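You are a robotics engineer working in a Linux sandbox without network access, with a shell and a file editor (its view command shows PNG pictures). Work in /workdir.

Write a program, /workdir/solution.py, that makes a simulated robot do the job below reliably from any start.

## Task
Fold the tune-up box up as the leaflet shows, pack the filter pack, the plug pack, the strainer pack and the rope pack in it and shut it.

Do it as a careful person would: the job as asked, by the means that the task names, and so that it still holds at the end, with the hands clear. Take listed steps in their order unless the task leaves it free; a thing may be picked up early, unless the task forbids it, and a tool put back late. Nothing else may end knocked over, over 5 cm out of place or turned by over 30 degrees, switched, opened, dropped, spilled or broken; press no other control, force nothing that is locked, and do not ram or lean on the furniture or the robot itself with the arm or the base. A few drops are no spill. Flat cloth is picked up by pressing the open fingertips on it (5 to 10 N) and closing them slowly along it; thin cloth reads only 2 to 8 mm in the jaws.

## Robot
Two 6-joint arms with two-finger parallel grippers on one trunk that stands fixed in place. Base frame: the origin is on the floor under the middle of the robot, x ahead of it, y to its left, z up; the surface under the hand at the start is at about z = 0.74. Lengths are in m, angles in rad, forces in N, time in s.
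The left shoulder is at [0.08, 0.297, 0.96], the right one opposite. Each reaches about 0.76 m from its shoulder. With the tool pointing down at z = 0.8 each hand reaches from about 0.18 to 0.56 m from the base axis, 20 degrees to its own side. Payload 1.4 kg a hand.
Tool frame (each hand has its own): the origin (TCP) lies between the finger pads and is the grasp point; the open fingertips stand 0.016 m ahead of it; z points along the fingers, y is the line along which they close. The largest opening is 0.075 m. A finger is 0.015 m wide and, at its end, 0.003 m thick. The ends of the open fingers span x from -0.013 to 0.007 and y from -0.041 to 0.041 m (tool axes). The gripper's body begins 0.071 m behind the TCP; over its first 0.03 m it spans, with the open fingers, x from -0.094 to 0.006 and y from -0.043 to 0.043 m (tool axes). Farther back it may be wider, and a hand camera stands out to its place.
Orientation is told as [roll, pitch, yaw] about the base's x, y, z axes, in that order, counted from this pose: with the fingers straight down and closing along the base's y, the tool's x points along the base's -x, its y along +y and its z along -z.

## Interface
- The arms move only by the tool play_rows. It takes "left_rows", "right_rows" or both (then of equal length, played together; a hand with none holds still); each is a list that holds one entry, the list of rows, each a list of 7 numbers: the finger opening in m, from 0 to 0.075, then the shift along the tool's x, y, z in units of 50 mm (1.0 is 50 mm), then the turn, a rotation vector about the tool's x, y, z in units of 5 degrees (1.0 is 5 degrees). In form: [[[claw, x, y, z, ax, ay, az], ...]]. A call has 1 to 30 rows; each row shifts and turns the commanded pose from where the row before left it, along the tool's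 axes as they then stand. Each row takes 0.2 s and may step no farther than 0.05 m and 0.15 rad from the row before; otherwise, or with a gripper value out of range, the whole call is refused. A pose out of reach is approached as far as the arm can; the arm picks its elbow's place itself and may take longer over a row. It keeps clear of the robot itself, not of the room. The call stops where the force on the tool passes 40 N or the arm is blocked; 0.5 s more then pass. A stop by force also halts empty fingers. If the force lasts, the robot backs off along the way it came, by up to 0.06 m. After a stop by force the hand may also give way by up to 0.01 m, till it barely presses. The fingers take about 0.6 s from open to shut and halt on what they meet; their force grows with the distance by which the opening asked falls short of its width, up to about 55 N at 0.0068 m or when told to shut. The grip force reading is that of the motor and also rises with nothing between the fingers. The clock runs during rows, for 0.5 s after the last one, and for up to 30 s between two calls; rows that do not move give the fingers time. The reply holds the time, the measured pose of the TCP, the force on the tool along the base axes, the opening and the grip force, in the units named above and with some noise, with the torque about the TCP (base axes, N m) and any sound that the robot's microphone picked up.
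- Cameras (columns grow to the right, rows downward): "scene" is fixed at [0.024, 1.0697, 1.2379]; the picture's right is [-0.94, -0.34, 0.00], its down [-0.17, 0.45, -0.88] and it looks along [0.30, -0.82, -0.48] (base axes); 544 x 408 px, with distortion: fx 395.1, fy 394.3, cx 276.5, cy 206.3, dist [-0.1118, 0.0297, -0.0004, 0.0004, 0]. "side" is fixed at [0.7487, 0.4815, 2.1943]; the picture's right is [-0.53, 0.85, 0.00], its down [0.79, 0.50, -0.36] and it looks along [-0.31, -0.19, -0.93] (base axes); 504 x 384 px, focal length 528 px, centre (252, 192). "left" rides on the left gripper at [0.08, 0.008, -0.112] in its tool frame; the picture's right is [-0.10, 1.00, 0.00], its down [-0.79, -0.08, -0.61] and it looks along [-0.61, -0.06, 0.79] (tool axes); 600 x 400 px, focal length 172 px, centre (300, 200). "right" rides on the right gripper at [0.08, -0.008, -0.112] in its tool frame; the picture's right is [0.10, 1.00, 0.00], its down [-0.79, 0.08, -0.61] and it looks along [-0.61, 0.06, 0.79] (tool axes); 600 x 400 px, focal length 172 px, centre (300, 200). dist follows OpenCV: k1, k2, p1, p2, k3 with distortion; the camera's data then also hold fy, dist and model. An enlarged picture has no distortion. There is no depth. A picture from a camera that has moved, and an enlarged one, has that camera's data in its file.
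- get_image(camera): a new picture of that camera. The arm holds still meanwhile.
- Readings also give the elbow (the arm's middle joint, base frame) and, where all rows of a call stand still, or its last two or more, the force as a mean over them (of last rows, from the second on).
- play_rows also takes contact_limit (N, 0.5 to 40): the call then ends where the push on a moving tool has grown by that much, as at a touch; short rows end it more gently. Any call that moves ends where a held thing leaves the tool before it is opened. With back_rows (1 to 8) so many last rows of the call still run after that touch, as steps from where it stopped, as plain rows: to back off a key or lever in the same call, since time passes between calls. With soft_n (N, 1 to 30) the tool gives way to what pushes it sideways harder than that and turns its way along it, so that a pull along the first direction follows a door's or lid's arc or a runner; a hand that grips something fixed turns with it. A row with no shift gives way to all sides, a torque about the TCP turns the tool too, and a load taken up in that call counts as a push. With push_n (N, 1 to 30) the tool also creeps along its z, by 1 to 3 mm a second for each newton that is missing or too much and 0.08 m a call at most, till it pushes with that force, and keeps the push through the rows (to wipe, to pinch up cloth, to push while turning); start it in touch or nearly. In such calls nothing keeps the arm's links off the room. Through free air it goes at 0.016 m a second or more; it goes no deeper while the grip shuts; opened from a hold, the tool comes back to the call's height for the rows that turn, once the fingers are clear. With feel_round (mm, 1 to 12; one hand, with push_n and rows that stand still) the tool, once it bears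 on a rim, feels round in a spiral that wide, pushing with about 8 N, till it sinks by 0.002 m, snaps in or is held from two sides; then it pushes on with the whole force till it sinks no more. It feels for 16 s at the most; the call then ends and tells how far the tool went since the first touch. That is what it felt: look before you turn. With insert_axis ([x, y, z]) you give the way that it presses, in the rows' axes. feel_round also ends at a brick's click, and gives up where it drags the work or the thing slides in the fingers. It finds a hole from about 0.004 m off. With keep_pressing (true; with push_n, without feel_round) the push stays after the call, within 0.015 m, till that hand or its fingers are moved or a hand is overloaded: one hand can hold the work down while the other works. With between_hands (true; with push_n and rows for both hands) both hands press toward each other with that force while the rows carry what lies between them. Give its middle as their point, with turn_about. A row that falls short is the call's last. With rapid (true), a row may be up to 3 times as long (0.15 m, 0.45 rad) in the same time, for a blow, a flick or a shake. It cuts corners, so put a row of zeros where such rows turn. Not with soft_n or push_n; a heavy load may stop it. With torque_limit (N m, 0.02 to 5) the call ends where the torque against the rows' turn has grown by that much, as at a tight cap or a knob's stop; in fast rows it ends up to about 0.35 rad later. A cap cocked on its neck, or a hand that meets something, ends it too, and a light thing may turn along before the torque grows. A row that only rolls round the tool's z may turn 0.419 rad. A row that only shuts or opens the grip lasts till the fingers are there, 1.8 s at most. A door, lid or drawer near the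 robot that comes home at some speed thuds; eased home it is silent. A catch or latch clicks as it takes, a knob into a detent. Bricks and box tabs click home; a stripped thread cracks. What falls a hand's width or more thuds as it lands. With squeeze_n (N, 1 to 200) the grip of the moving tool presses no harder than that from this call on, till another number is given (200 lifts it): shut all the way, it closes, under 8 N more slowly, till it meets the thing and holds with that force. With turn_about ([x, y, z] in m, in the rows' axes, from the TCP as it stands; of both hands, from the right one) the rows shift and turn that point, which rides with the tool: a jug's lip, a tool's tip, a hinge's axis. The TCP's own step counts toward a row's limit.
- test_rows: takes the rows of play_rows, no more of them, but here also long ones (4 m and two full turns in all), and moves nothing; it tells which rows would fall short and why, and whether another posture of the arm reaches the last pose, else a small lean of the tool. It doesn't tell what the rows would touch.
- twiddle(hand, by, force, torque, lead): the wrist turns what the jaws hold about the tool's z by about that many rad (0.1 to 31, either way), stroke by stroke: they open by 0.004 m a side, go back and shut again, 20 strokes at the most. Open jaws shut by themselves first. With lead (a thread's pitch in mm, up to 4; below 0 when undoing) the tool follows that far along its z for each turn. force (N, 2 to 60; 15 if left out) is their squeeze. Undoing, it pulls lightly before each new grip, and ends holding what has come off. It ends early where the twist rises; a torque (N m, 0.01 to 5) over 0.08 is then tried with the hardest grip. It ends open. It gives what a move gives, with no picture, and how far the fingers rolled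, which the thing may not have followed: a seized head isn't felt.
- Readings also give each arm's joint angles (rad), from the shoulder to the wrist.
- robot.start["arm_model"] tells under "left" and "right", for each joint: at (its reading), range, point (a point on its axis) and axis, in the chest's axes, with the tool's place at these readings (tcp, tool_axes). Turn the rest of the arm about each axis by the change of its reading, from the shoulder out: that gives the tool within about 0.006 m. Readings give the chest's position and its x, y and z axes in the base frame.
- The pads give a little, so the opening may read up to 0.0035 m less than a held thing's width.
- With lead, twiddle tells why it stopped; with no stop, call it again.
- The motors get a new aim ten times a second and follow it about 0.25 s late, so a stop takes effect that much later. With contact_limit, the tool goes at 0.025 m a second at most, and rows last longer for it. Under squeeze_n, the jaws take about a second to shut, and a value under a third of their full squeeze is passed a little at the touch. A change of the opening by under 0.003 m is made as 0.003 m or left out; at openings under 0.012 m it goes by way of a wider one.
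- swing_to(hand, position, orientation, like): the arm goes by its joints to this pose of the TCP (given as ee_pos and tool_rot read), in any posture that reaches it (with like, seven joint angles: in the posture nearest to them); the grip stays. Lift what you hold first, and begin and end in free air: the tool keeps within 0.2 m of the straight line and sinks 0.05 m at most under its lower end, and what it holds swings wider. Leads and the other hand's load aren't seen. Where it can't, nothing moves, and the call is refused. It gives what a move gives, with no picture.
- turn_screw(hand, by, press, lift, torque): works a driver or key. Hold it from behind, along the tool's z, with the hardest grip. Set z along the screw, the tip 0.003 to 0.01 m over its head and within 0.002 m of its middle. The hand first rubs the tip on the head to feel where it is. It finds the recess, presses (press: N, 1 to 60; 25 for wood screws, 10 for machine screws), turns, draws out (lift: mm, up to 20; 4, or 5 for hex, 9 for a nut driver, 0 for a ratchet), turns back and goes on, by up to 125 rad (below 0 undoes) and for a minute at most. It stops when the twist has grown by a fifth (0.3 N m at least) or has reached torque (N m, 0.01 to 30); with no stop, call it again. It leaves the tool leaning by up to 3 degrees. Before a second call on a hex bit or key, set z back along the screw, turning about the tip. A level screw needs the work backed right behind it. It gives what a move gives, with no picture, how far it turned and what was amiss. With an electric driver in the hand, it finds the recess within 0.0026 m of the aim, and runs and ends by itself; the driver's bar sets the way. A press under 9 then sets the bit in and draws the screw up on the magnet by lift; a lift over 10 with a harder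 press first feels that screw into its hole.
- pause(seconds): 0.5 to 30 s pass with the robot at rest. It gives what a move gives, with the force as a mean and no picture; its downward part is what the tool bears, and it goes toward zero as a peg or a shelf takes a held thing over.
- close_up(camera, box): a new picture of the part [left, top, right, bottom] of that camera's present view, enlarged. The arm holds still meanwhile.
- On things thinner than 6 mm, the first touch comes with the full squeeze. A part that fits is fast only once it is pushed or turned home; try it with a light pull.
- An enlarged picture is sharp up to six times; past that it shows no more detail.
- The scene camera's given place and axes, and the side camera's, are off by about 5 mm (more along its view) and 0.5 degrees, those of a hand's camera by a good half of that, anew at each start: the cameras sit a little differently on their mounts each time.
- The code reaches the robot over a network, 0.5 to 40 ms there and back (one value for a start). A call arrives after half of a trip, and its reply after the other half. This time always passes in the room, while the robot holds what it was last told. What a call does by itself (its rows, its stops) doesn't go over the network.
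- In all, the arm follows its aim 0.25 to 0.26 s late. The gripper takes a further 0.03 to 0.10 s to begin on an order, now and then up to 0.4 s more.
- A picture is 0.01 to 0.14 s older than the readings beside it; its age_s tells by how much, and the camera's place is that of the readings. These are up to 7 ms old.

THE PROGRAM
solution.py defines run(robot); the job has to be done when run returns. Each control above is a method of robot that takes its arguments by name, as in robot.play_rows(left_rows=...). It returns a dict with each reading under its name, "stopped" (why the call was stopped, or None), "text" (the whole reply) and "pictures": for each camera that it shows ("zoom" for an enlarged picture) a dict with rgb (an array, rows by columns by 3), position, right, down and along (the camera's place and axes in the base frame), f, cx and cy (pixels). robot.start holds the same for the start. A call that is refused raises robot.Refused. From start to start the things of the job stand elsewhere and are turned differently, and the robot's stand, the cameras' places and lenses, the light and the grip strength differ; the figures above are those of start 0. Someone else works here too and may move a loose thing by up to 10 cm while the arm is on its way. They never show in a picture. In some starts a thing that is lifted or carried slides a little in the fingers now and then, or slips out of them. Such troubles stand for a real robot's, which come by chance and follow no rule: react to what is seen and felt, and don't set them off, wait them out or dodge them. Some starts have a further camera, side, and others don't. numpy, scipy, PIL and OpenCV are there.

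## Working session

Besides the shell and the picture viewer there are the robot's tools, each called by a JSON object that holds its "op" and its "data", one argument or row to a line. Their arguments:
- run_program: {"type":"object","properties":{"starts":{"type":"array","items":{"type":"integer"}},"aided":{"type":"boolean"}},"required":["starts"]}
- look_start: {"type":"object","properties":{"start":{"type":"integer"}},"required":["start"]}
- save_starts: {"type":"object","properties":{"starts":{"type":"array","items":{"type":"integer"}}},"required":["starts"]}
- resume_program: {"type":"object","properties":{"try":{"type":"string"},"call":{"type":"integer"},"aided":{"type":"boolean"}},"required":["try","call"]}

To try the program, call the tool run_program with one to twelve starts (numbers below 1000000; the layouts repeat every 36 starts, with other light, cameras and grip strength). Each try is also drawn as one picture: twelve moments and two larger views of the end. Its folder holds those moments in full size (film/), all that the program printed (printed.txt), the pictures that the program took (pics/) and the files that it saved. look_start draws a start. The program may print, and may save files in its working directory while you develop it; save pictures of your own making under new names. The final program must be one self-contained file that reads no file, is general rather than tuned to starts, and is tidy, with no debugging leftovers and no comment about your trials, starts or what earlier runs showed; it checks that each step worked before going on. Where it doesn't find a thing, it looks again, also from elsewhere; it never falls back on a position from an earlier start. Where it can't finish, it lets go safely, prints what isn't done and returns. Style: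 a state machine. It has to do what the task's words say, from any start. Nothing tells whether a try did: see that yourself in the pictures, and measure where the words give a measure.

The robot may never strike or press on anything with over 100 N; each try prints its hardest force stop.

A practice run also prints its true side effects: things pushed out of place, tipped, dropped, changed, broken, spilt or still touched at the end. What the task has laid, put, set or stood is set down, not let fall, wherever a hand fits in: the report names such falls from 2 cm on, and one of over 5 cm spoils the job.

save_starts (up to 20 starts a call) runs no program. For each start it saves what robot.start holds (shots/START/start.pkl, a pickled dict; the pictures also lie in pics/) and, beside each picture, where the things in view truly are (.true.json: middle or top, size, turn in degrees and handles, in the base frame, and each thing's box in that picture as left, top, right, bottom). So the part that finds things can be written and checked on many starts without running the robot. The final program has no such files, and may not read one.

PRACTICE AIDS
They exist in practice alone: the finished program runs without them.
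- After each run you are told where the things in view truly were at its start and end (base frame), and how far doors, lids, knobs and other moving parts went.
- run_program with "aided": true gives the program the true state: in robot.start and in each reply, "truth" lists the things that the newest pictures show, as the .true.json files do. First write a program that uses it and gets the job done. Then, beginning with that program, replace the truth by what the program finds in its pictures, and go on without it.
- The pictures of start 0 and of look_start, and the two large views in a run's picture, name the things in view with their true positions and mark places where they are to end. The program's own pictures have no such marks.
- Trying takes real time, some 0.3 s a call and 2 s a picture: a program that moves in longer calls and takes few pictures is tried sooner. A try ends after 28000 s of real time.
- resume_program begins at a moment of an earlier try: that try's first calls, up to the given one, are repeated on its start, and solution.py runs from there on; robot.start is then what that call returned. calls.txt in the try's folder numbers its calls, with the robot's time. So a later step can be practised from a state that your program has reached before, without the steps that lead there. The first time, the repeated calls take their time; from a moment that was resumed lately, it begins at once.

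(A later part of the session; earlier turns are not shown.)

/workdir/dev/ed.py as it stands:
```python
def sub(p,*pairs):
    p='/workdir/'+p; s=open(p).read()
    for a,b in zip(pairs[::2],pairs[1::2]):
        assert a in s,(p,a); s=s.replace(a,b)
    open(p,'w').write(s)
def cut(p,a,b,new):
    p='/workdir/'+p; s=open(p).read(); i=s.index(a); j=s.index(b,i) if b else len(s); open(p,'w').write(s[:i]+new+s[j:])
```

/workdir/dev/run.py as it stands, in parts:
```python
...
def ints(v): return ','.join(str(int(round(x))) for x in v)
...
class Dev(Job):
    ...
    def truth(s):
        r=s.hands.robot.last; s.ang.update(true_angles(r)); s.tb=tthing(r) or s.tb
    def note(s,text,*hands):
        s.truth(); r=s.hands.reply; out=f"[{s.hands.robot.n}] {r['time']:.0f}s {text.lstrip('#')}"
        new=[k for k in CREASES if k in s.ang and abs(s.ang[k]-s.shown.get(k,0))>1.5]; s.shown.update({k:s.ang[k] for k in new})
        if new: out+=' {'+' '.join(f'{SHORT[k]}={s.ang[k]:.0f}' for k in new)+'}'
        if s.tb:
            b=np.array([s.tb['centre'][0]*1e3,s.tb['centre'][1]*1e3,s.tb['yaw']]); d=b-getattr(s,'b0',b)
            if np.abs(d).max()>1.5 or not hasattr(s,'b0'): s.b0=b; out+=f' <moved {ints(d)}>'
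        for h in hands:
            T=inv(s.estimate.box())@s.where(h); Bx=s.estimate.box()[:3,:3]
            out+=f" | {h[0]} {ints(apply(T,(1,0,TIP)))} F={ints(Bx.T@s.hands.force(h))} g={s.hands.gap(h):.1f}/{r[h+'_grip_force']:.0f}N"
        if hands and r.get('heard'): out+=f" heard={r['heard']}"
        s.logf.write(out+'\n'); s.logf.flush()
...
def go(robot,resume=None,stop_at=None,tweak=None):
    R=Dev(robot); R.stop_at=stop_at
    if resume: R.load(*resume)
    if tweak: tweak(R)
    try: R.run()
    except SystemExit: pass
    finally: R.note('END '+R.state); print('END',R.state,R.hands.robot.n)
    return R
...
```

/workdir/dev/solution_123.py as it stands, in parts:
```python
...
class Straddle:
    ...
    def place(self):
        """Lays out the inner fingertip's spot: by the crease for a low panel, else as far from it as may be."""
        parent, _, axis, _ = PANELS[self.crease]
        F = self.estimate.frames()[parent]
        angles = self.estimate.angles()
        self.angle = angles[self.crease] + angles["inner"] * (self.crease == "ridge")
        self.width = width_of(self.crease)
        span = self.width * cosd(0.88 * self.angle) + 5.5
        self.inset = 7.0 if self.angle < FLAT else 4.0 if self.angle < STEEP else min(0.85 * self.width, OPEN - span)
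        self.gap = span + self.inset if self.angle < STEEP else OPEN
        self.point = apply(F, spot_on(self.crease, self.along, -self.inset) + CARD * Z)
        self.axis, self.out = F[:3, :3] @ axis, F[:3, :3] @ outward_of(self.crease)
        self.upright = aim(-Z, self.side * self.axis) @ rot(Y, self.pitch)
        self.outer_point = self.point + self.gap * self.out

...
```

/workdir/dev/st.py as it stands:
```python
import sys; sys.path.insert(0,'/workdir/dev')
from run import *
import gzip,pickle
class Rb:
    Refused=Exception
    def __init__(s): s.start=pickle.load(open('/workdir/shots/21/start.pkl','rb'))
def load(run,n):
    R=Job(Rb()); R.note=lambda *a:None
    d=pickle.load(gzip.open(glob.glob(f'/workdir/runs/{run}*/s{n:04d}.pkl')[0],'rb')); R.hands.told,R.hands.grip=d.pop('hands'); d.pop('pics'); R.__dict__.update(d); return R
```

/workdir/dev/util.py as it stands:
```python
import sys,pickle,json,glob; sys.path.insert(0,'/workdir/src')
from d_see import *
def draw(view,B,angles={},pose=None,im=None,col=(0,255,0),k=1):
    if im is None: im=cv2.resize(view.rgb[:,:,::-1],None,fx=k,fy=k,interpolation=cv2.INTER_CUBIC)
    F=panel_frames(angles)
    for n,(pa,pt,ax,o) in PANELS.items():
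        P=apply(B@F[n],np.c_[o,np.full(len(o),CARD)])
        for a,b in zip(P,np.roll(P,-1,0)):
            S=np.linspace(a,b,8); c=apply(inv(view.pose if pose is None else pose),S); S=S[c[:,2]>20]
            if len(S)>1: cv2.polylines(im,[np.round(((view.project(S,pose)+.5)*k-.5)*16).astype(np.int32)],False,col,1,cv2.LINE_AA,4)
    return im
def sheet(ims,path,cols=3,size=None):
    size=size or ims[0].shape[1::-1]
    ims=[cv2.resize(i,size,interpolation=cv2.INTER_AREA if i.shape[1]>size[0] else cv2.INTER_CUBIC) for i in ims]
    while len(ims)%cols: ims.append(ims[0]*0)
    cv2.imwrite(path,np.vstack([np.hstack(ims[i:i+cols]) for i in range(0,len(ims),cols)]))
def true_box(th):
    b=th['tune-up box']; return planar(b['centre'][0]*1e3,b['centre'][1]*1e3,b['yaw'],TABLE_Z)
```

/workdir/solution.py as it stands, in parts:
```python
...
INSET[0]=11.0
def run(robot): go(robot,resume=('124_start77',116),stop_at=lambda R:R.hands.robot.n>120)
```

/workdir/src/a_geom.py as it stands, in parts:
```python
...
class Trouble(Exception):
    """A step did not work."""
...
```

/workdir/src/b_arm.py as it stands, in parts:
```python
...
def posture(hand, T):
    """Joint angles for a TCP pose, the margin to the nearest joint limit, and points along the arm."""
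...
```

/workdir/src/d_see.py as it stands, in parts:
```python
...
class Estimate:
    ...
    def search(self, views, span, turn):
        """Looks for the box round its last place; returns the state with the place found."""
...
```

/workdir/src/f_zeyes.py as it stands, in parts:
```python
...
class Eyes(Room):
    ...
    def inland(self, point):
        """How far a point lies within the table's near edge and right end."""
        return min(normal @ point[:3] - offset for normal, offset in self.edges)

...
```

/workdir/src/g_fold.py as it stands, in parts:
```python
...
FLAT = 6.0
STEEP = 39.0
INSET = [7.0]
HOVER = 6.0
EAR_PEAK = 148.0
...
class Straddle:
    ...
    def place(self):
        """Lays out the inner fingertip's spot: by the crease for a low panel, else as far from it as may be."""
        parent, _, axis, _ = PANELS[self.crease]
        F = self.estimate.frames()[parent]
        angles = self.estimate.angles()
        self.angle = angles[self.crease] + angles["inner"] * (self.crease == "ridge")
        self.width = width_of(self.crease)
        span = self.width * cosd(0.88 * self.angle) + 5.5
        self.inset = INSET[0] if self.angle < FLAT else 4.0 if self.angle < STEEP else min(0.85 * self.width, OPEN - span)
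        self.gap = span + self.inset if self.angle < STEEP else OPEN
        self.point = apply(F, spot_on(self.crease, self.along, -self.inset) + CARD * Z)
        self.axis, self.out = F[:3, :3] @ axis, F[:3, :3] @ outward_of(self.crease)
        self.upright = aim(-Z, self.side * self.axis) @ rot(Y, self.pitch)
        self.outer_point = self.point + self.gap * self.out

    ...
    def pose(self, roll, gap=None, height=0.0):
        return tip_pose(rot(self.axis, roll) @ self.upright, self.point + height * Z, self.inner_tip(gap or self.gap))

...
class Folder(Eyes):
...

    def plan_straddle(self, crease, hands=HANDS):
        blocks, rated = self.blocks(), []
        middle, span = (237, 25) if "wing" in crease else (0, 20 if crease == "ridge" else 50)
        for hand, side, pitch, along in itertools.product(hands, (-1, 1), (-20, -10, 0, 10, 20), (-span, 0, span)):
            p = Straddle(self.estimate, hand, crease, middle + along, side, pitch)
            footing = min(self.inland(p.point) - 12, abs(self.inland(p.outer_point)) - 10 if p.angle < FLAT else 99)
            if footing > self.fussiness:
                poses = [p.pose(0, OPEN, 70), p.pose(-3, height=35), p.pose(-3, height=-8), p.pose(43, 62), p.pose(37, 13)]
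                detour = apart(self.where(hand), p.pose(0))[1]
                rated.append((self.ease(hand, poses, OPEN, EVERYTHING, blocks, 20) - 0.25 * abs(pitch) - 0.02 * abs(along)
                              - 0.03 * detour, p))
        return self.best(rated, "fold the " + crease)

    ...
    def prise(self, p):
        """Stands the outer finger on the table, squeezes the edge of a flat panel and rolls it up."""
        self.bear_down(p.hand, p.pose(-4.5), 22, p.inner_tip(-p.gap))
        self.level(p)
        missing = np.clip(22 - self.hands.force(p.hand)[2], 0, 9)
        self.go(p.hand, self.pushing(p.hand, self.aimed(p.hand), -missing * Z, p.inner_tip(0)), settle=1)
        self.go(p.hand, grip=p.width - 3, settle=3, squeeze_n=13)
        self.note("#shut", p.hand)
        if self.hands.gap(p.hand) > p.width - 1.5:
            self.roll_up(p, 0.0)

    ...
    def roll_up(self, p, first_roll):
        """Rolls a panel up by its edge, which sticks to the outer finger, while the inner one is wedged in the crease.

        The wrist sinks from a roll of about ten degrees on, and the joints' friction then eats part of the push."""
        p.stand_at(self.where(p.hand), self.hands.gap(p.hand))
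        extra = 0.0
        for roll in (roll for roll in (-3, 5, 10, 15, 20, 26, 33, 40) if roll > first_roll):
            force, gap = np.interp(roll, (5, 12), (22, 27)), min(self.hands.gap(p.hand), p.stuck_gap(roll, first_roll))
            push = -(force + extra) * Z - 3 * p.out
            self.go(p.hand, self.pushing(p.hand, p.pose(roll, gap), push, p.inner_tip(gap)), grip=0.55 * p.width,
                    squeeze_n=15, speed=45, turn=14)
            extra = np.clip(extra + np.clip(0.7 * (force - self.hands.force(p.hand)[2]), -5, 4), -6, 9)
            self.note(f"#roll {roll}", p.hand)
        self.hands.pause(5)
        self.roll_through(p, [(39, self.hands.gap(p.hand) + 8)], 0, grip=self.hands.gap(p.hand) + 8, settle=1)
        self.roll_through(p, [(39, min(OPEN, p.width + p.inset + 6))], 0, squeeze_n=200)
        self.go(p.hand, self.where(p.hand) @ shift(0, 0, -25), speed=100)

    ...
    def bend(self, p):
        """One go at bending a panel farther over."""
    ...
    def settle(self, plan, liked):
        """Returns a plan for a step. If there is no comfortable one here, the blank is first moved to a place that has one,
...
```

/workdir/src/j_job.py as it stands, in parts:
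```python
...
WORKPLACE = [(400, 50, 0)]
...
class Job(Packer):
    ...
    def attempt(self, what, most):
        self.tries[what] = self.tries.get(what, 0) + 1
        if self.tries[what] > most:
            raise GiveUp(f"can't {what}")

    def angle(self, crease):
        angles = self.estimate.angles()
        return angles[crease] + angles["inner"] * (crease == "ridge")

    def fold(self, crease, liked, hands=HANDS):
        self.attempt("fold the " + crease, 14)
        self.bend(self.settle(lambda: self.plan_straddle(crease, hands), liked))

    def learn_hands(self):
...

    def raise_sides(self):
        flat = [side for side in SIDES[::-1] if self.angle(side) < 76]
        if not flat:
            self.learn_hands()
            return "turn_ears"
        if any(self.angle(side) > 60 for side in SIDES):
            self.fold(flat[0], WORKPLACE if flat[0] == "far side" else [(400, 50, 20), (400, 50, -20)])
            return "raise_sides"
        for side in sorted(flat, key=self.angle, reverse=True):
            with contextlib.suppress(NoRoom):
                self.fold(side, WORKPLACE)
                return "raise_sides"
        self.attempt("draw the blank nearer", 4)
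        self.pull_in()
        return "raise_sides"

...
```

```bash
cd /workdir; OMP_NUM_THREADS=1 python3 - <<'E'
import sys,time; sys.path.insert(0,'dev')
from st import *
import re
def show(run,n,crease):
    R=load(run,n); R.hands.pose=lambda h:R.hands.told[h]
    try:
        p=R.plan_straddle(crease); q=posture(p.hand,p.pose(0))[0]
        print(run,n,crease,p.hand,'side',p.side,'pitch',p.pitch,'along',p.along,ints(q),'inland',round(R.inland(p.outer_point)))
    except NoRoom as e: print(run,n,crease,e)
for n in (116,148,181):
    for c in SIDES: show('124_start77',n,c)
for run in ('121_start38','118_start35','121_start51','121_start39','121_start57','118_start28','118_start8/','118_start14'):
    L=open(glob.glob(f'runs/{run}*/log.txt'.replace('/*','') if run.endswith('/') else f'runs/{run}/log.txt')[0]).read().split('\n')
    m=[re.match(r'\[(\d+)\].*best fold the (\w+ side): (-?[\d.]+)',l) for l in L]; m=[x for x in m if x and float(x[3])>-50][0]
    try: show(run.rstrip('/'),int(m[1]),m[2])
    except Exception as e: print(run,e)
E
sed -n 1,14p runs/125_start77/texts.txt | cut -c1-520
```

```text
124_start77 116 near side left side 1 pitch -20 along 50 12,24,132,13,73,-56 inland -20
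124_start77 116 far side left side 1 pitch 20 along 50 -12,67,59,51,70,99 inland 270
124_start77 148 near side left side -1 pitch 20 along 50 -4,28,138,8,71,107 inland -14
124_start77 148 far side left side 1 pitch 20 along 50 -11,69,55,53,70,99 inland 277
124_start77 181 near side no room to fold the near side
124_start77 181 far side left side 1 pitch 20 along 50 -11,71,50,56,70,99 inland 285
121_start38 104 near side left side -1 pitch 20 along 50 8,31,132,13,70,102 inland 37
118_start35 133 near side left side -1 pitch 20 along -50 13,34,126,19,70,94 inland 76
121_start51 108 near side left side -1 pitch 20 along -50 7,35,123,18,70,102 inland 114
121_start39 119 far side left side -1 pitch -20 along 50 20,57,70,43,72,-61 inland 300
121_start57 102 near side left side -1 pitch 20 along 50 20,31,131,11,71,109 inland 18
118_start28 126 near side left side -1 pitch 20 along -50 -6,30,134,17,70,88 inland 102
118_start8 110 far side left side -1 pitch -20 along 50 5,62,62,50,71,-70 inland 355
118_start14 128 near side left side -1 pitch 20 along 50 0,30,133,8,72,114 inland 118
[117] play_rows {} time: 209.3 | left_ee_pos: [0.5808, 0.3108, 0.8243] | left_tool_rot: [0.042, 0.384, 1.976] | left_contact_force: [-4.1, -1.6, 0.0] | left_wrist_torque: [-0.01, -0.01, -0.03] | left_finger_gap: 0.07 | left_grip_force: 0.1 | left_joint angles: [-0.22, 1.056, 0.0, 0.972, 1.082, 1.185, 1.754] | left_elbow: [0.304, 0.3539, 1.09] | right_ee_pos: [0.2517, -0.3883, 0.9288] | right_tool_rot: [-0.005, -0.038, -0.07] | right_contact_force: [0.8, -0.2, -0.5] | right_wrist_torque: [0.0, 0.0, -0.01] | right_fi
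[119] play_rows {'squeeze_n': 200} time: 210.5 | left_ee_pos: [0.5809, 0.3107, 0.8244] | left_tool_rot: [0.04, 0.386, 1.974] | left_contact_force: [-2.3, -0.7, 0.3] | left_mean force: [-2.82, -1.15, 0.29] | left_wrist_torque: [0.01, 0.0, -0.04] | left_finger_gap: 0.07 | left_grip_force: 0.1 | left_joint angles: [-0.22, 1.056, 0.0, 0.972, 1.082, 1.185, 1.754] | left_elbow: [0.304, 0.3539, 1.09] | right_ee_pos: [0.2517, -0.3883, 0.9288] | right_tool_rot: [-0.005, -0.038, -0.07] | right_contact_force: [0.9, -0.3, 0.2]
[120] play_rows {} time: 212.0 | left_ee_pos: [0.5806, 0.3094, 0.765] | left_tool_rot: [0.126, 0.382, 2.01] | left_contact_force: [-2.5, -0.8, 1.0] | left_wrist_torque: [0.03, 0.01, -0.03] | left_finger_gap: 0.07 | left_grip_force: 0.0 | left_joint angles: [-0.22, 1.236, 0.0, 0.862, 1.089, 1.173, 1.758] | left_elbow: [0.3231, 0.3591, 1.0471] | right_ee_pos: [0.2517, -0.3883, 0.9288] | right_tool_rot: [-0.005, -0.038, -0.07] | right_contact_force: [0.8, -0.7, -0.5] | right_wrist_torque: [-0.01, 0.03, -0.04] | right_
[121] play_rows {} time: 212.9 | left_ee_pos: [0.5823, 0.3108, 0.7649] | left_tool_rot: [0.124, 0.382, 2.011] | left_contact_force: [-2.3, -0.8, 0.0] | left_wrist_torque: [0.02, -0.03, 0.0] | left_finger_gap: 0.07 | left_grip_force: 0.1 | left_joint angles: [-0.222, 1.246, 0.0, 0.84, 1.1, 1.173, 1.758] | left_elbow: [0.324, 0.359, 1.0441] | right_ee_pos: [0.2517, -0.3883, 0.9288] | right_tool_rot: [-0.005, -0.038, -0.07] | right_contact_force: [1.0, -0.6, 0.6] | right_wrist_torque: [-0.02, -0.01, -0.02] | right_fin
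[122] play_rows {} time: 213.9 | left_ee_pos: [0.5813, 0.3102, 0.7638] | left_tool_rot: [0.129, 0.38, 2.012] | left_contact_force: [1.6, 0.9, -0.3] | left_wrist_torque: [0.04, -0.01, 0.01] | left_finger_gap: 0.07 | left_grip_force: 0.1 | left_joint angles: [-0.222, 1.25, 0.0, 0.838, 1.103, 1.173, 1.758] | left_elbow: [0.3239, 0.359, 1.0431] | right_ee_pos: [0.2517, -0.3883, 0.9288] | right_tool_rot: [-0.005, -0.038, -0.07] | right_contact_force: [1.5, 0.7, -0.6] | right_wrist_torque: [-0.03, -0.03, 0.04] | right_fi
[123] play_rows {} time: 215.0 | left_ee_pos: [0.5812, 0.3088, 0.7627] | left_tool_rot: [0.134, 0.394, 2.014] | left_contact_force: [-1.5, 0.2, 5.6] | left_wrist_torque: [0.14, -0.11, 0.11] | left_finger_gap: 0.07 | left_grip_force: 0.1 | left_joint angles: [-0.222, 1.255, 0.0, 0.84, 1.1, 1.159, 1.754] | left_elbow: [0.3239, 0.36, 1.0419] | right_ee_pos: [0.2517, -0.3883, 0.9288] | right_tool_rot: [-0.005, -0.038, -0.07] | right_contact_force: [0.2, 0.1, 0.2] | right_wrist_torque: [-0.03, 0.0, 0.01] | right_finger_
[124] play_rows {} time: 216.5 | left_ee_pos: [0.5763, 0.3093, 0.7566] | left_tool_rot: [0.159, 0.363, 2.039] | left_contact_force: [-1.1, -1.5, 21.4] | left_wrist_torque: [0.32, -0.79, 0.09] | left_finger_gap: 0.07 | left_grip_force: 0.0 | left_joint angles: [-0.218, 1.257, 0.0, 0.848, 1.11, 1.183, 1.777] | left_elbow: [0.325, 0.3591, 1.0409] | right_ee_pos: [0.2517, -0.3883, 0.9288] | right_tool_rot: [-0.005, -0.038, -0.07] | right_contact_force: [1.3, -0.1, -0.3] | right_wrist_torque: [-0.05, 0.0, -0.03] | right
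[125] play_rows {} time: 217.5 | left_ee_pos: [0.5761, 0.3091, 0.7564] | left_tool_rot: [0.155, 0.363, 2.037] | left_contact_force: [1.2, 0.7, 21.3] | left_wrist_torque: [0.33, -0.79, 0.06] | left_finger_gap: 0.07 | left_grip_force: 0.1 | left_joint angles: [-0.218, 1.251, 0.0, 0.862, 1.098, 1.183, 1.777] | left_elbow: [0.324, 0.3582, 1.043] | right_ee_pos: [0.2517, -0.3883, 0.9288] | right_tool_rot: [-0.005, -0.038, -0.07] | right_contact_force: [0.8, -0.3, 0.2] | right_wrist_torque: [-0.01, 0.01, -0.02] | right_f
[126] play_rows {} time: 218.4 | left_ee_pos: [0.5762, 0.3093, 0.7563] | left_tool_rot: [0.154, 0.363, 2.037] | left_contact_force: [0.4, 0.4, 22.1] | left_wrist_torque: [0.34, -0.78, 0.03] | left_finger_gap: 0.0698 | left_grip_force: 0.0 | left_joint angles: [-0.218, 1.25, 0.0, 0.862, 1.096, 1.183, 1.777] | left_elbow: [0.324, 0.3582, 1.043] | right_ee_pos: [0.2517, -0.3883, 0.9289] | right_tool_rot: [-0.005, -0.038, -0.07] | right_contact_force: [-0.1, 0.0, -0.7] | right_wrist_torque: [-0.01, -0.01, 0.03] | right
[127] play_rows {} time: 219.3 | left_ee_pos: [0.5757, 0.3096, 0.7557] | left_tool_rot: [0.143, 0.366, 2.033] | left_contact_force: [-0.2, 0.3, 22.1] | left_wrist_torque: [0.37, -0.78, 0.05] | left_finger_gap: 0.0698 | left_grip_force: 0.0 | left_joint angles: [-0.218, 1.236, 0.0, 0.895, 1.066, 1.183, 1.777] | left_elbow: [0.323, 0.3581, 1.0471] | right_ee_pos: [0.2517, -0.3883, 0.9289] | right_tool_rot: [-0.005, -0.038, -0.07] | right_contact_force: [0.0, 0.8, 0.2] | right_wrist_torque: [-0.07, -0.01, -0.02] | rig
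[128] play_rows {} time: 220.2 | left_ee_pos: [0.5758, 0.309, 0.7555] | left_tool_rot: [0.134, 0.363, 2.028] | left_contact_force: [0.1, 1.0, 21.8] | left_wrist_torque: [0.29, -0.8, 0.03] | left_finger_gap: 0.07 | left_grip_force: 0.1 | left_joint angles: [-0.216, 1.225, 0.0, 0.915, 1.051, 1.187, 1.778] | left_elbow: [0.322, 0.3578, 1.049] | right_ee_pos: [0.2517, -0.3883, 0.9289] | right_tool_rot: [-0.005, -0.038, -0.07] | right_contact_force: [0.1, -0.2, 0.0] | right_wrist_torque: [-0.03, -0.02, -0.03] | right_fi
[129] play_rows {} time: 221.2 | left_ee_pos: [0.5755, 0.3095, 0.7551] | left_tool_rot: [0.123, 0.367, 2.027] | left_contact_force: [-0.5, 0.5, 21.0] | left_wrist_torque: [0.37, -0.76, 0.03] | left_finger_gap: 0.07 | left_grip_force: 0.1 | left_joint angles: [-0.218, 1.211, 0.0, 0.946, 1.021, 1.187, 1.778] | left_elbow: [0.3211, 0.3579, 1.0529] | right_ee_pos: [0.2517, -0.3883, 0.9289] | right_tool_rot: [-0.005, -0.038, -0.07] | right_contact_force: [-0.5, 0.5, -0.5] | right_wrist_torque: [-0.03, 0.0, -0.02] | righ
[130] play_rows {} time: 222.1 | left_ee_pos: [0.5758, 0.3097, 0.7553] | left_tool_rot: [0.124, 0.367, 2.027] | left_contact_force: [-2.7, 0.1, 22.2] | left_wrist_torque: [0.32, -0.82, 0.07] | left_finger_gap: 0.0698 | left_grip_force: 0.1 | left_joint angles: [-0.218, 1.213, 0.0, 0.941, 1.026, 1.187, 1.778] | left_elbow: [0.321, 0.3578, 1.0519] | right_ee_pos: [0.2517, -0.3882, 0.9289] | right_tool_rot: [-0.005, -0.038, -0.07] | right_contact_force: [0.3, 0.2, 0.4] | right_wrist_torque: [0.01, 0.01, -0.05] | right
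[131] play_rows {} time: 223.0 | left_ee_pos: [0.5754, 0.309, 0.7548] | left_tool_rot: [0.114, 0.369, 2.023] | left_contact_force: [-0.7, 0.4, 21.7] | left_wrist_torque: [0.34, -0.75, 0.04] | left_finger_gap: 0.0698 | left_grip_force: 0.1 | left_joint angles: [-0.216, 1.201, 0.0, 0.967, 1.004, 1.187, 1.778] | left_elbow: [0.32, 0.3571, 1.0552] | right_ee_pos: [0.2517, -0.3882, 0.9289] | right_tool_rot: [-0.005, -0.038, -0.07] | right_contact_force: [0.5, 0.3, -0.5] | right_wrist_torque: [-0.04, 0.03, 0.0] | right_f
```

```bash
cd /workdir; python3 - <<'E'
import sys; sys.path.insert(0,'dev')
from ed import *
sub('src/g_fold.py','self.inset = INSET[0] if self.angle < FLAT','self.inset = 7.0 if self.angle < FLAT','STEEP = 39.0\nINSET = [7.0]\n','STEEP = 39.0\nEXTRA = [0.0]\n',
'settle=3, squeeze_n=13)','settle=3, squeeze_n=13 + EXTRA[0])','squeeze_n=15, speed=45, turn=14)','squeeze_n=15 + EXTRA[0], speed=45, turn=14)')
E
cat > solution.py <<'E'
import sys; sys.path.insert(0,'/workdir/dev')
from run import *
EXTRA[0]=6.0
def run(robot): go(robot,resume=('124_start77',116),stop_at=lambda R:R.hands.robot.n>120)
E
```

```text
(no output)
```

{"op": "resume_program", "data": {
  "try": "124_start77",
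  "call": 116,
  "aided": true
}}

```text
start 77: the program ran to its end; ended at 252 s after 34 calls; force stops 0; side effects: none; picture: runs/126_start77/film.png
truly, at the start (base frame, m): tune-up box middle [0.534, 0.224, 0.741], turned 19.0 degrees; filter pack middle [0.471, -0.102, 0.753], turned 166.0 degrees; tune-up box inside top [0.533, 0.226, 0.743], turned 19.0 degrees; plug pack middle [0.592, -0.051, 0.752], turned -124.0 degrees; strainer pack middle [0.389, -0.009, 0.754], turned -49.0 degrees; rope pack middle [0.728, -0.019, 0.752], turned 1.0 degrees; tune-up box left side middle [0.417, 0.184, 0.741], turned to 0.0 degrees (shut 90.0, open 0.0); tune-up box left back ear middle [0.381, 0.291, 0.741], turned to 0.0 degrees (shut 90.0, open 0.0); tune-up box left front ear middle [0.454, 0.078, 0.741], turned to -0.0 degrees (shut 90.0, open 0.0); tune-up box left lid wing middle [0.354, 0.4, 0.741], turned to 0.0 degrees (shut 90.0, open 0.0); tune-up box back wall middle [0.497, 0.331, 0.741], turned to -0.0 degrees (shut 90.0, open 0.0); tune-up box front wall middle [0.57, 0.117, 0.741], turned to -0.0 degrees (shut 90.0, open 0.0); tune-up box wall top middle [0.58, 0.089, 0.741], turned to -0.0 degrees (shut 90.0, open 0.0); tune-up box inner wall middle [0.59, 0.061, 0.741], turned to -0.0 degrees (shut 90.0, open 0.0); tune-up box lid middle [0.462, 0.433, 0.741], turned to 0.0 degrees (shut 90.0, open 0.0)
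truly, at the end (base frame, m): tune-up box middle [0.491, 0.205, 0.742], turned 20.0 degrees; filter pack middle [0.558, -0.447, 0.753], turned -179.0 degrees; tune-up box inside top [0.49, 0.207, 0.743], turned 20.0 degrees; plug pack middle [0.428, -0.452, 0.752], turned -179.0 degrees; strainer pack middle [0.414, -0.373, 0.754], turned 0.0 degrees; rope pack middle [0.728, -0.019, 0.752], turned 1.0 degrees; tune-up box right back ear middle [0.569, 0.352, 0.742], turned to 0.3 degrees (shut 90.0, open 0.0); tune-up box right side middle [0.607, 0.246, 0.742], turned to 0.0 degrees (shut 90.0, open 0.0); tune-up box back wall middle [0.453, 0.312, 0.742], turned to -0.0 degrees (shut 90.0, open 0.0); tune-up box right lid wing middle [0.522, 0.454, 0.742], turned to 0.0 degrees (shut 90.0, open 0.0); tune-up box right front ear middle [0.644, 0.14, 0.742], turned to 0.0 degrees (shut 90.0, open 0.0); tune-up box lid middle [0.417, 0.413, 0.741], turned to 0.0 degrees (shut 90.0, open 0.0); tune-up box front wall middle [0.529, 0.098, 0.742], turned to 0.0 degrees (shut 90.0, open 0.0); box folding leaflet middle [0.842, 0.336, 0.873], turned -77.0 degrees; tune-up box wall top middle [0.539, 0.07, 0.742], turned to 0.0 degrees (shut 90.0, open 0.0); tune-up box left back ear middle [0.337, 0.27, 0.742], turned to 0.0 degrees (shut 90.0, open 0.0)
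truly, parts that move: tune-up box left side turns from 90 (shut) to 0 (open) degrees: 0 at the start, 0 to 0 on the way, 0 at the end; tune-up box left back ear turns from 90 (shut) to 0 (open) degrees: 0 at the start, 0 to 0 on the way, 0 at the end; tune-up box left front ear turns from 90 (shut) to 0 (open) degrees: -0 at the start, -0 to -0 on the way, -0 at the end; tune-up box left lid wing turns from 90 (shut) to 0 (open) degrees: 0 at the start, 0 to 0 on the way, 0 at the end; tune-up box back wall turns from 90 (shut) to 0 (open) degrees: -0 at the start, -0 to -0 on the way, -0 at the end; tune-up box front wall turns from 90 (shut) to 0 (open) degrees: -0 at the start, -0 to -0 on the way, 0 at the end; tune-up box wall top turns from 90 (shut) to 0 (open) degrees: -0 at the start, -0 to -0 on the way, 0 at the end; tune-up box inner wall turns from 90 (shut) to 0 (open) degrees: -0 at the start, -0 to -0 on the way, -0 at the end
END raise_sides 150
```

```bash
cd /workdir; cut -c1-150 runs/126_start77/log.txt | tail -16
```

```text
[132] 224s level 3.2 lever 10
[133] 225s level 3.6 lever 20
[134] 226s level 4.0 lever -12
[136] 230s shut <moved 2,0,0> | l 120,56,-1 F=2,-1,21 g=51.8/12N
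[137] 232s roll 5 | l 114,53,2 F=0,1,23 g=31.2/0N
[138] 233s roll 10 | l 110,54,2 F=4,1,22 g=27.6/0N
[139] 234s roll 15 | l 108,55,1 F=3,0,24 g=29.6/0N
[140] 235s roll 20 | l 106,55,-1 F=3,0,24 g=29.4/0N
[141] 236s roll 26 | l 104,56,0 F=2,-1,24 g=29.2/0N
[142] 237s roll 33 | l 102,56,0 F=6,-1,26 g=28.8/0N
[143] 238s roll 40 | l 100,57,1 F=8,-3,22 g=28.6/0N
[145] 247s roll 39 <moved 2,-1,0> | l 111,52,18 F=-1,1,5 g=36.2/0N
[146] 248s roll 39 <moved 2,0,0> | l 126,49,29 F=-2,1,0 g=66.2/0N
[150] 252s fit l+s 24 0.97 d=6,-1,0
[150] 252s    v51 at 495,208,20 fS=0/0
[150] 252s END raise_sides
```

```bash
cd /workdir; sed -i 's/EXTRA\[0\]=6.0/EXTRA[0]=-4.0/' solution.py
```

```text
(no output)
```

{"op": "resume_program", "data": {
  "try": "124_start77",
  "call": 116,
  "aided": true
}}

```text
start 77: the program ran to its end; ended at 255 s after 34 calls; force stops 0; side effects: none; picture: runs/127_start77/film.png
truly, at the start (base frame, m): tune-up box middle [0.534, 0.224, 0.741], turned 19.0 degrees; filter pack middle [0.471, -0.102, 0.753], turned 166.0 degrees; tune-up box inside top [0.533, 0.226, 0.743], turned 19.0 degrees; plug pack middle [0.592, -0.051, 0.752], turned -124.0 degrees; strainer pack middle [0.389, -0.009, 0.754], turned -49.0 degrees; rope pack middle [0.728, -0.019, 0.752], turned 1.0 degrees; tune-up box left side middle [0.417, 0.184, 0.741], turned to 0.0 degrees (shut 90.0, open 0.0); tune-up box left back ear middle [0.381, 0.291, 0.741], turned to 0.0 degrees (shut 90.0, open 0.0); tune-up box left front ear middle [0.454, 0.078, 0.741], turned to -0.0 degrees (shut 90.0, open 0.0); tune-up box left lid wing middle [0.354, 0.4, 0.741], turned to 0.0 degrees (shut 90.0, open 0.0); tune-up box back wall middle [0.497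, 0.331, 0.741], turned to -0.0 degrees (shut 90.0, open 0.0); tune-up box front wall middle [0.57, 0.117, 0.741], turned to -0.0 degrees (shut 90.0, open 0.0); tune-up box wall top middle [0.58, 0.089, 0.741], turned to -0.0 degrees (shut 90.0, open 0.0); tune-up box inner wall middle [0.59, 0.061, 0.741], turned to -0.0 degrees (shut 90.0, open 0.0); tune-up box lid middle [0.462, 0.433, 0.741], turned to 0.0 degrees (shut 90.0, open 0.0)
truly, at the end (base frame, m): tune-up box middle [0.49, 0.205, 0.742], turned 20.0 degrees; filter pack middle [0.558, -0.447, 0.753], turned -179.0 degrees; tune-up box inside top [0.49, 0.207, 0.743], turned 20.0 degrees; plug pack middle [0.428, -0.452, 0.752], turned -179.0 degrees; strainer pack middle [0.414, -0.373, 0.754], turned 0.0 degrees; rope pack middle [0.728, -0.019, 0.752], turned 1.0 degrees; tune-up box right back ear middle [0.568, 0.353, 0.742], turned to 0.1 degrees (shut 90.0, open 0.0); tune-up box right side middle [0.606, 0.247, 0.742], turned to 0.0 degrees (shut 90.0, open 0.0); tune-up box back wall middle [0.452, 0.312, 0.742], turned to 0.0 degrees (shut 90.0, open 0.0); tune-up box right lid wing middle [0.52, 0.455, 0.742], turned to 0.0 degrees (shut 90.0, open 0.0); tune-up box right front ear middle [0.644, 0.141, 0.742], turned to 0.0 degrees (shut 90.0, open 0.0); tune-up box lid middle [0.416, 0.414, 0.741], turned to -0.0 degrees (shut 90.0, open 0.0); tune-up box front wall middle [0.528, 0.099, 0.742], turned to 0.0 degrees (shut 90.0, open 0.0); box folding leaflet middle [0.842, 0.336, 0.873], turned -77.0 degrees; tune-up box wall top middle [0.538, 0.071, 0.742], turned to 0.0 degrees (shut 90.0, open 0.0); tune-up box left back ear middle [0.336, 0.27, 0.742], turned to 0.0 degrees (shut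 90.0, open 0.0)
truly, parts that move: tune-up box left side turns from 90 (shut) to 0 (open) degrees: 0 at the start, 0 to 0 on the way, 0 at the end; tune-up box left back ear turns from 90 (shut) to 0 (open) degrees: 0 at the start, 0 to 0 on the way, 0 at the end; tune-up box left front ear turns from 90 (shut) to 0 (open) degrees: -0 at the start, -0 to -0 on the way, -0 at the end; tune-up box left lid wing turns from 90 (shut) to 0 (open) degrees: 0 at the start, 0 to 0 on the way, 0 at the end; tune-up box back wall turns from 90 (shut) to 0 (open) degrees: -0 at the start, -0 to -0 on the way, 0 at the end; tune-up box front wall turns from 90 (shut) to 0 (open) degrees: -0 at the start, -0 to -0 on the way, 0 at the end; tune-up box wall top turns from 90 (shut) to 0 (open) degrees: -0 at the start, -0 to -0 on the way, 0 at the end; tune-up box inner wall turns from 90 (shut) to 0 (open) degrees: -0 at the start, -0 to -0 on the way, -0 at the end
END raise_sides 150
```

```bash
cd /workdir; cut -c1-150 runs/127_start77/log.txt | tail -18
```

```text
[130] 222s level 2.4 lever 36
[131] 223s level 2.8 lever 33
[132] 224s level 3.2 lever 19
[133] 225s level 3.6 lever 20
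[134] 226s level 4.0 lever -10
[136] 233s shut <moved 2,0,0> | l 118,56,-1 F=2,-1,22 g=56.6/9N
[137] 234s roll 5 {fS=7} | l 116,54,3 F=2,1,22 g=56.4/8N
[138] 236s roll 10 {fS=0} | l 104,54,2 F=-2,1,25 g=31.2/0N
[139] 238s roll 15 | l 98,55,0 F=2,2,26 g=27.6/0N
[140] 239s roll 20 | l 97,55,1 F=1,1,26 g=29.6/0N
[141] 240s roll 26 | l 95,55,0 F=1,0,26 g=29.2/0N
[142] 241s roll 33 | l 94,55,1 F=0,2,26 g=29.2/0N
[143] 242s roll 40 | l 92,55,2 F=0,2,25 g=28.8/0N
[145] 250s roll 39 <moved 2,0,0> | l 104,52,18 F=-2,2,7 g=36.6/0N
[146] 252s roll 39 | l 119,49,29 F=0,1,-1 g=66.0/0N
[150] 255s fit l+s 24 0.98 d=5,-1,0
[150] 255s    v51 at 494,208,20 fS=0/0
[150] 255s END raise_sides
```

```bash
cd /workdir; python3 - <<'E'
import sys; sys.path.insert(0,'dev')
from ed import *
sub('src/g_fold.py','STEEP = 39.0\nEXTRA = [0.0]\n','STEEP = 39.0\n',
'squeeze_n=13 + EXTRA[0])','squeeze_n=13)','squeeze_n=15 + EXTRA[0], speed','squeeze_n=15, speed',
'''    def plan_straddle(self, crease, hands=HANDS):
        blocks, rated = self.blocks(), []
''','''    def plan_straddle(self, crease, hands=HANDS):
        """A steeply pitched hand loses an edge more easily; after a trouble it is the last resort, and the choice varies."""
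        blocks, rated = self.blocks(), []
        pitches = (-10, 0, 10) if self.caution and self.fussiness else (-20, -10, 0, 10, 20)
''','(-1, 1), (-20, -10, 0, 10, 20), (-span, 0, span)):','(-1, 1), pitches, (-span, 0, span)):',
'''                              - 0.03 * detour, p))''','''                              - 0.03 * detour + self.random.uniform(0, self.caution), p))''')
sub('src/j_job.py','''        self.bend(self.settle(lambda: self.plan_straddle(crease, hands), liked))
''','''        straddle = self.settle(lambda: self.plan_straddle(crease, hands), liked)
        self.bend(straddle)
        if self.angle(crease) < straddle.angle + 2:
            raise Trouble(f"the {crease} did not bend")
''','''        for side in sorted(flat, key=self.angle, reverse=True):
            with contextlib.suppress(NoRoom):
                self.fold(side, WORKPLACE)
                return "raise_sides"
        self.attempt("draw the blank nearer", 4)
''','''        flat.sort(key=lambda side: 6 * self.tries.get("fold the " + side, 0) - self.angle(side))
        for side in flat if self.caution < 8 else ():
            with contextlib.suppress(NoRoom):
                self.fold(side, WORKPLACE)
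                return "raise_sides"
        self.attempt("draw the blank nearer", 8)
''','''    def raise_sides(self):
''','''    def raise_sides(self):
        """The side that has come farthest for its tries goes first. If neither will, the flat blank is drawn nearer."""
''','self.attempt("fold the " + crease, 14)','self.attempt("fold the " + crease, 18)')
sub('dev/run.py',"s.truth(); r=s.hands.reply; out=","if 'take hold of the blank: -' in text: return\n        s.truth(); r=s.hands.reply; out=")
E
cat > solution.py <<'E'
import sys; sys.path.insert(0,'/workdir/dev')
from run import *
def run(robot): go(robot,resume=('124_start77',116),stop_at=lambda R:R.hands.robot.n>1700 or R.tries.get("get over the troubles",0)>10)
E
```

```text
(no output)
```

{"op": "resume_program", "data": {
  "try": "124_start77",
  "call": 116,
  "aided": true
}}

```text
start 77: the program ran to its end; ended at 1533 s after 800 calls; force stops 0; side effects: none; picture: runs/128_start77/film.png
truly, at the start (base frame, m): tune-up box middle [0.534, 0.224, 0.741], turned 19.0 degrees; filter pack middle [0.471, -0.102, 0.753], turned 166.0 degrees; tune-up box inside top [0.533, 0.226, 0.743], turned 19.0 degrees; plug pack middle [0.592, -0.051, 0.752], turned -124.0 degrees; strainer pack middle [0.389, -0.009, 0.754], turned -49.0 degrees; rope pack middle [0.728, -0.019, 0.752], turned 1.0 degrees; tune-up box left side middle [0.417, 0.184, 0.741], turned to 0.0 degrees (shut 90.0, open 0.0); tune-up box left back ear middle [0.381, 0.291, 0.741], turned to 0.0 degrees (shut 90.0, open 0.0); tune-up box left front ear middle [0.454, 0.078, 0.741], turned to -0.0 degrees (shut 90.0, open 0.0); tune-up box left lid wing middle [0.354, 0.4, 0.741], turned to 0.0 degrees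 (shut 90.0, open 0.0); tune-up box back wall middle [0.497, 0.331, 0.741], turned to -0.0 degrees (shut 90.0, open 0.0); tune-up box front wall middle [0.57, 0.117, 0.741], turned to -0.0 degrees (shut 90.0, open 0.0); tune-up box wall top middle [0.58, 0.089, 0.741], turned to -0.0 degrees (shut 90.0, open 0.0); tune-up box inner wall middle [0.59, 0.061, 0.741], turned to -0.0 degrees (shut 90.0, open 0.0); tune-up box lid middle [0.462, 0.433, 0.741], turned to 0.0 degrees (shut 90.0, open 0.0)
truly, at the end (base frame, m): tune-up box middle [0.443, 0.063, 0.792], turned 2.0 degrees; filter pack middle [0.558, -0.447, 0.753], turned -179.0 degrees; tune-up box inside top [0.443, 0.065, 0.792], turned 2.0 degrees; plug pack middle [0.428, -0.452, 0.752], turned -179.0 degrees; strainer pack middle [0.414, -0.373, 0.754], turned 0.0 degrees; rope pack middle [0.728, -0.019, 0.752], turned 1.0 degrees; tune-up box left lid wing middle [0.324, 0.268, 0.742], turned to 0.2 degrees (shut 90.0, open 0.0); tune-up box lid flap middle [0.434, 0.36, 0.761], turned to 59.6 degrees (shut 90.0, open 0.0); tune-up box lid middle [0.437, 0.268, 0.742], turned to -0.3 degrees (shut 90.0, open 0.0); tune-up box left back ear middle [0.373, 0.146, 0.764], turned to 85.5 degrees (shut 90.0, open 0.0); tune-up box right lid wing middle [0.528, 0.274, 0.762], turned to 91.7 degrees (shut 90.0, open 0.0); tune-up box left side middle [0.346, 0.075, 0.814], turned to 89.7 degrees (shut 90.0, open 0.0); tune-up box back wall middle [0.44, 0.16, 0.742], turned to 36.0 degrees (shut 90.0, open 0.0); tune-up box right back ear middle [0.508, 0.15, 0.764], turned to 84.7 degrees (shut 90.0, open 0.0); tune-up box left front ear middle [0.378, 0.009, 0.863], turned to 89.6 degrees (shut 90.0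, open 0.0); tune-up box wall top middle [0.444, 0.026, 0.884], turned to 84.5 degrees (shut 90.0, open 0.0)
truly, parts that move: tune-up box left side turns from 90 (shut) to 0 (open) degrees: 0 at the start, 0 to 134.4 on the way, 89.7 at the end; tune-up box left back ear turns from 90 (shut) to 0 (open) degrees: 0 at the start, -0.5 to 137.4 on the way, 85.5 at the end; tune-up box left front ear turns from 90 (shut) to 0 (open) degrees: -0 at the start, -0.5 to 140 on the way, 89.6 at the end; tune-up box left lid wing turns from 90 (shut) to 0 (open) degrees: 0 at the start, 0 to 0.2 on the way, 0.2 at the end; tune-up box back wall turns from 90 (shut) to 0 (open) degrees: -0 at the start, -0.1 to 90.5 on the way, 36 at the end; tune-up box front wall turns from 90 (shut) to 0 (open) degrees: -0 at the start, -0.1 to 91.5 on the way, 89.5 at the end; tune-up box wall top turns from 90 (shut) to 0 (open) degrees: -0 at the start, -0.1 to 85.2 on the way, 84.5 at the end; tune-up box inner wall turns from 90 (shut) to 0 (open) degrees: -0 at the start, -0 to 121.6 on the way, 94.6 at the end
raise_sides: the far side did not bend
raise_sides: the far side did not bend
raise_sides: the fingers found nothing to press on
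turn_ears: no room to turn the near back ear in
fold_lid_edges: no room to fold the near wing
fold_lid_edges: no room to fold the near wing
fold_lid_edges: no room to fold the near wing
fold_lid_edges: no room to fold the near wing
fold_lid_edges: no room to fold the near wing
fold_lid_edges: no room to fold the near wing
fold_lid_edges: no room to fold the near wing
END fold_lid_edges 916
```

```bash
cd /workdir; cat > dev/folds.py <<'E'
import glob,re,sys
for f in sorted(sum((glob.glob(f'/workdir/runs/{a}*/log.txt') for a in sys.argv[1:]),[])):
    L=open(f).read().split('\n'); name=f.split('/')[-2]
    for i,l in enumerate(L[:-9]):
        if 'RECOVER' in l or 'dragged' in l or 'pulled' in l: print('    ',l[:110])
        if re.search(r'roll (-3|5)\b',l) and not re.search(r'roll (-3|5)\b',L[i-1]):
            what=[x for x in L[:i] if 'best fold the' in x][-1].split('fold the ')[1]
            at=[x for x in L[:i] if ' at ' in x][-1].split(' at ')[1].split()[0]
            seq=[(re.search(r'\{\w+=(-?\d+)',x) or '..')[1] for x in L[i:i+8] if 'roll' in x]
            print(name,l.split()[0],what.ljust(18),at.ljust(12),'prise' if ' shut' in L[i-1] else 'lever',re.search(r'g=([\d.]+)',L[i-1])[1],' '.join(seq))
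E
python3 dev/folds.py 128
```

```text
128_start77 [134] far side: 2.8      489,209,20   prise 53.6 7 0 . . . . . .
     [147] 249s RECOVER the far side did not bend
128_start77 [170] near side: -3.4    492,208,20   lever 58.0 7 16 21 26 32 37 44 51
128_start77 [193] near side: -1.3    491,207,20   lever 50.4 32 37 42 48 54 61 68 38
128_start77 [214] near side: -1.2    489,206,19   lever 34.8 64 70 75 80 85 92 98 85
128_start77 [262] far side: 4.7      496,206,19   prise 56.4 7 12 0 . . . . .
     [275] 437s RECOVER the far side did not bend
     [298] 469s dragged <moved -80,-197,-38> | l -222,-100,29 F=1,1,5 g=2.4/27N
128_start77 [326] far side: 16.6     416,0,-21    prise 59.8 9 14 20 24 31 38 44 21
     [350] 537s RECOVER the fingers found nothing to press on
128_start77 [376] far side: 14.4     415,5,-21    lever 53.6 27 32 37 42 48 55 62 34
128_start77 [400] far side: 16.5     417,4,-20    lever 31.8 67 72 77 82 88 94 101 90
     [443] 675s dragged <moved 17,24,30> | l -80,-21,29 F=1,-1,0 g=2.4/29N
     [447] 677s RECOVER no room to turn the near back ear in
     [467] 707s dragged <moved 8,-1,1> | l -92,-2,28 F=-3,1,1 g=2.2/28N
     [499] 773s dragged <moved -20,31,-19> | l -108,67,29 F=3,-3,0 g=2.4/29N
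128_start77 [583] ridge: 5.4         416,49,-9    prise 61.6 4 7 10 13 21 29 37 1
     [649] 1051s dragged <moved 8,-68,-1> | l -76,-69,29 F=-2,2,4 g=2.2/29N
     [675] 1108s dragged <moved 24,68,11> | l 96,155,52 F=3,1,0 g=2.2/29N
128_start77 [696] far wing: 9.1      440,48,1     prise 49.6 10 15 21 26 30 38 44 20
128_start77 [720] far wing: 7.6      443,48,1     lever 45.4 25 31 36 40 47 54 61 28
128_start77 [743] far wing: 6.6      446,47,1     lever 31.8 65 71 76 80 86 93 99 84
128_start77 [796] flap: 16.3         444,49,2     prise 50.6 9 15 20 25 30 38 44 22
128_start77 [820] flap: 19.0         445,47,2     lever 48.0 28 35 40 45 50 58 65 36
128_start77 [843] flap: 19.0         445,48,2     lever 33.2 67 76 81 85 91 98 104 92
     [856] 1355s RECOVER no room to fold the near wing
     [868] 1383s RECOVER no room to fold the near wing
     [876] 1383s RECOVER no room to fold the near wing
     [884] 1383s RECOVER no room to fold the near wing
     [892] 1383s RECOVER no room to fold the near wing
     [900] 1383s RECOVER no room to fold the near wing
     [908] 1383s RECOVER no room to fold the near wing
```

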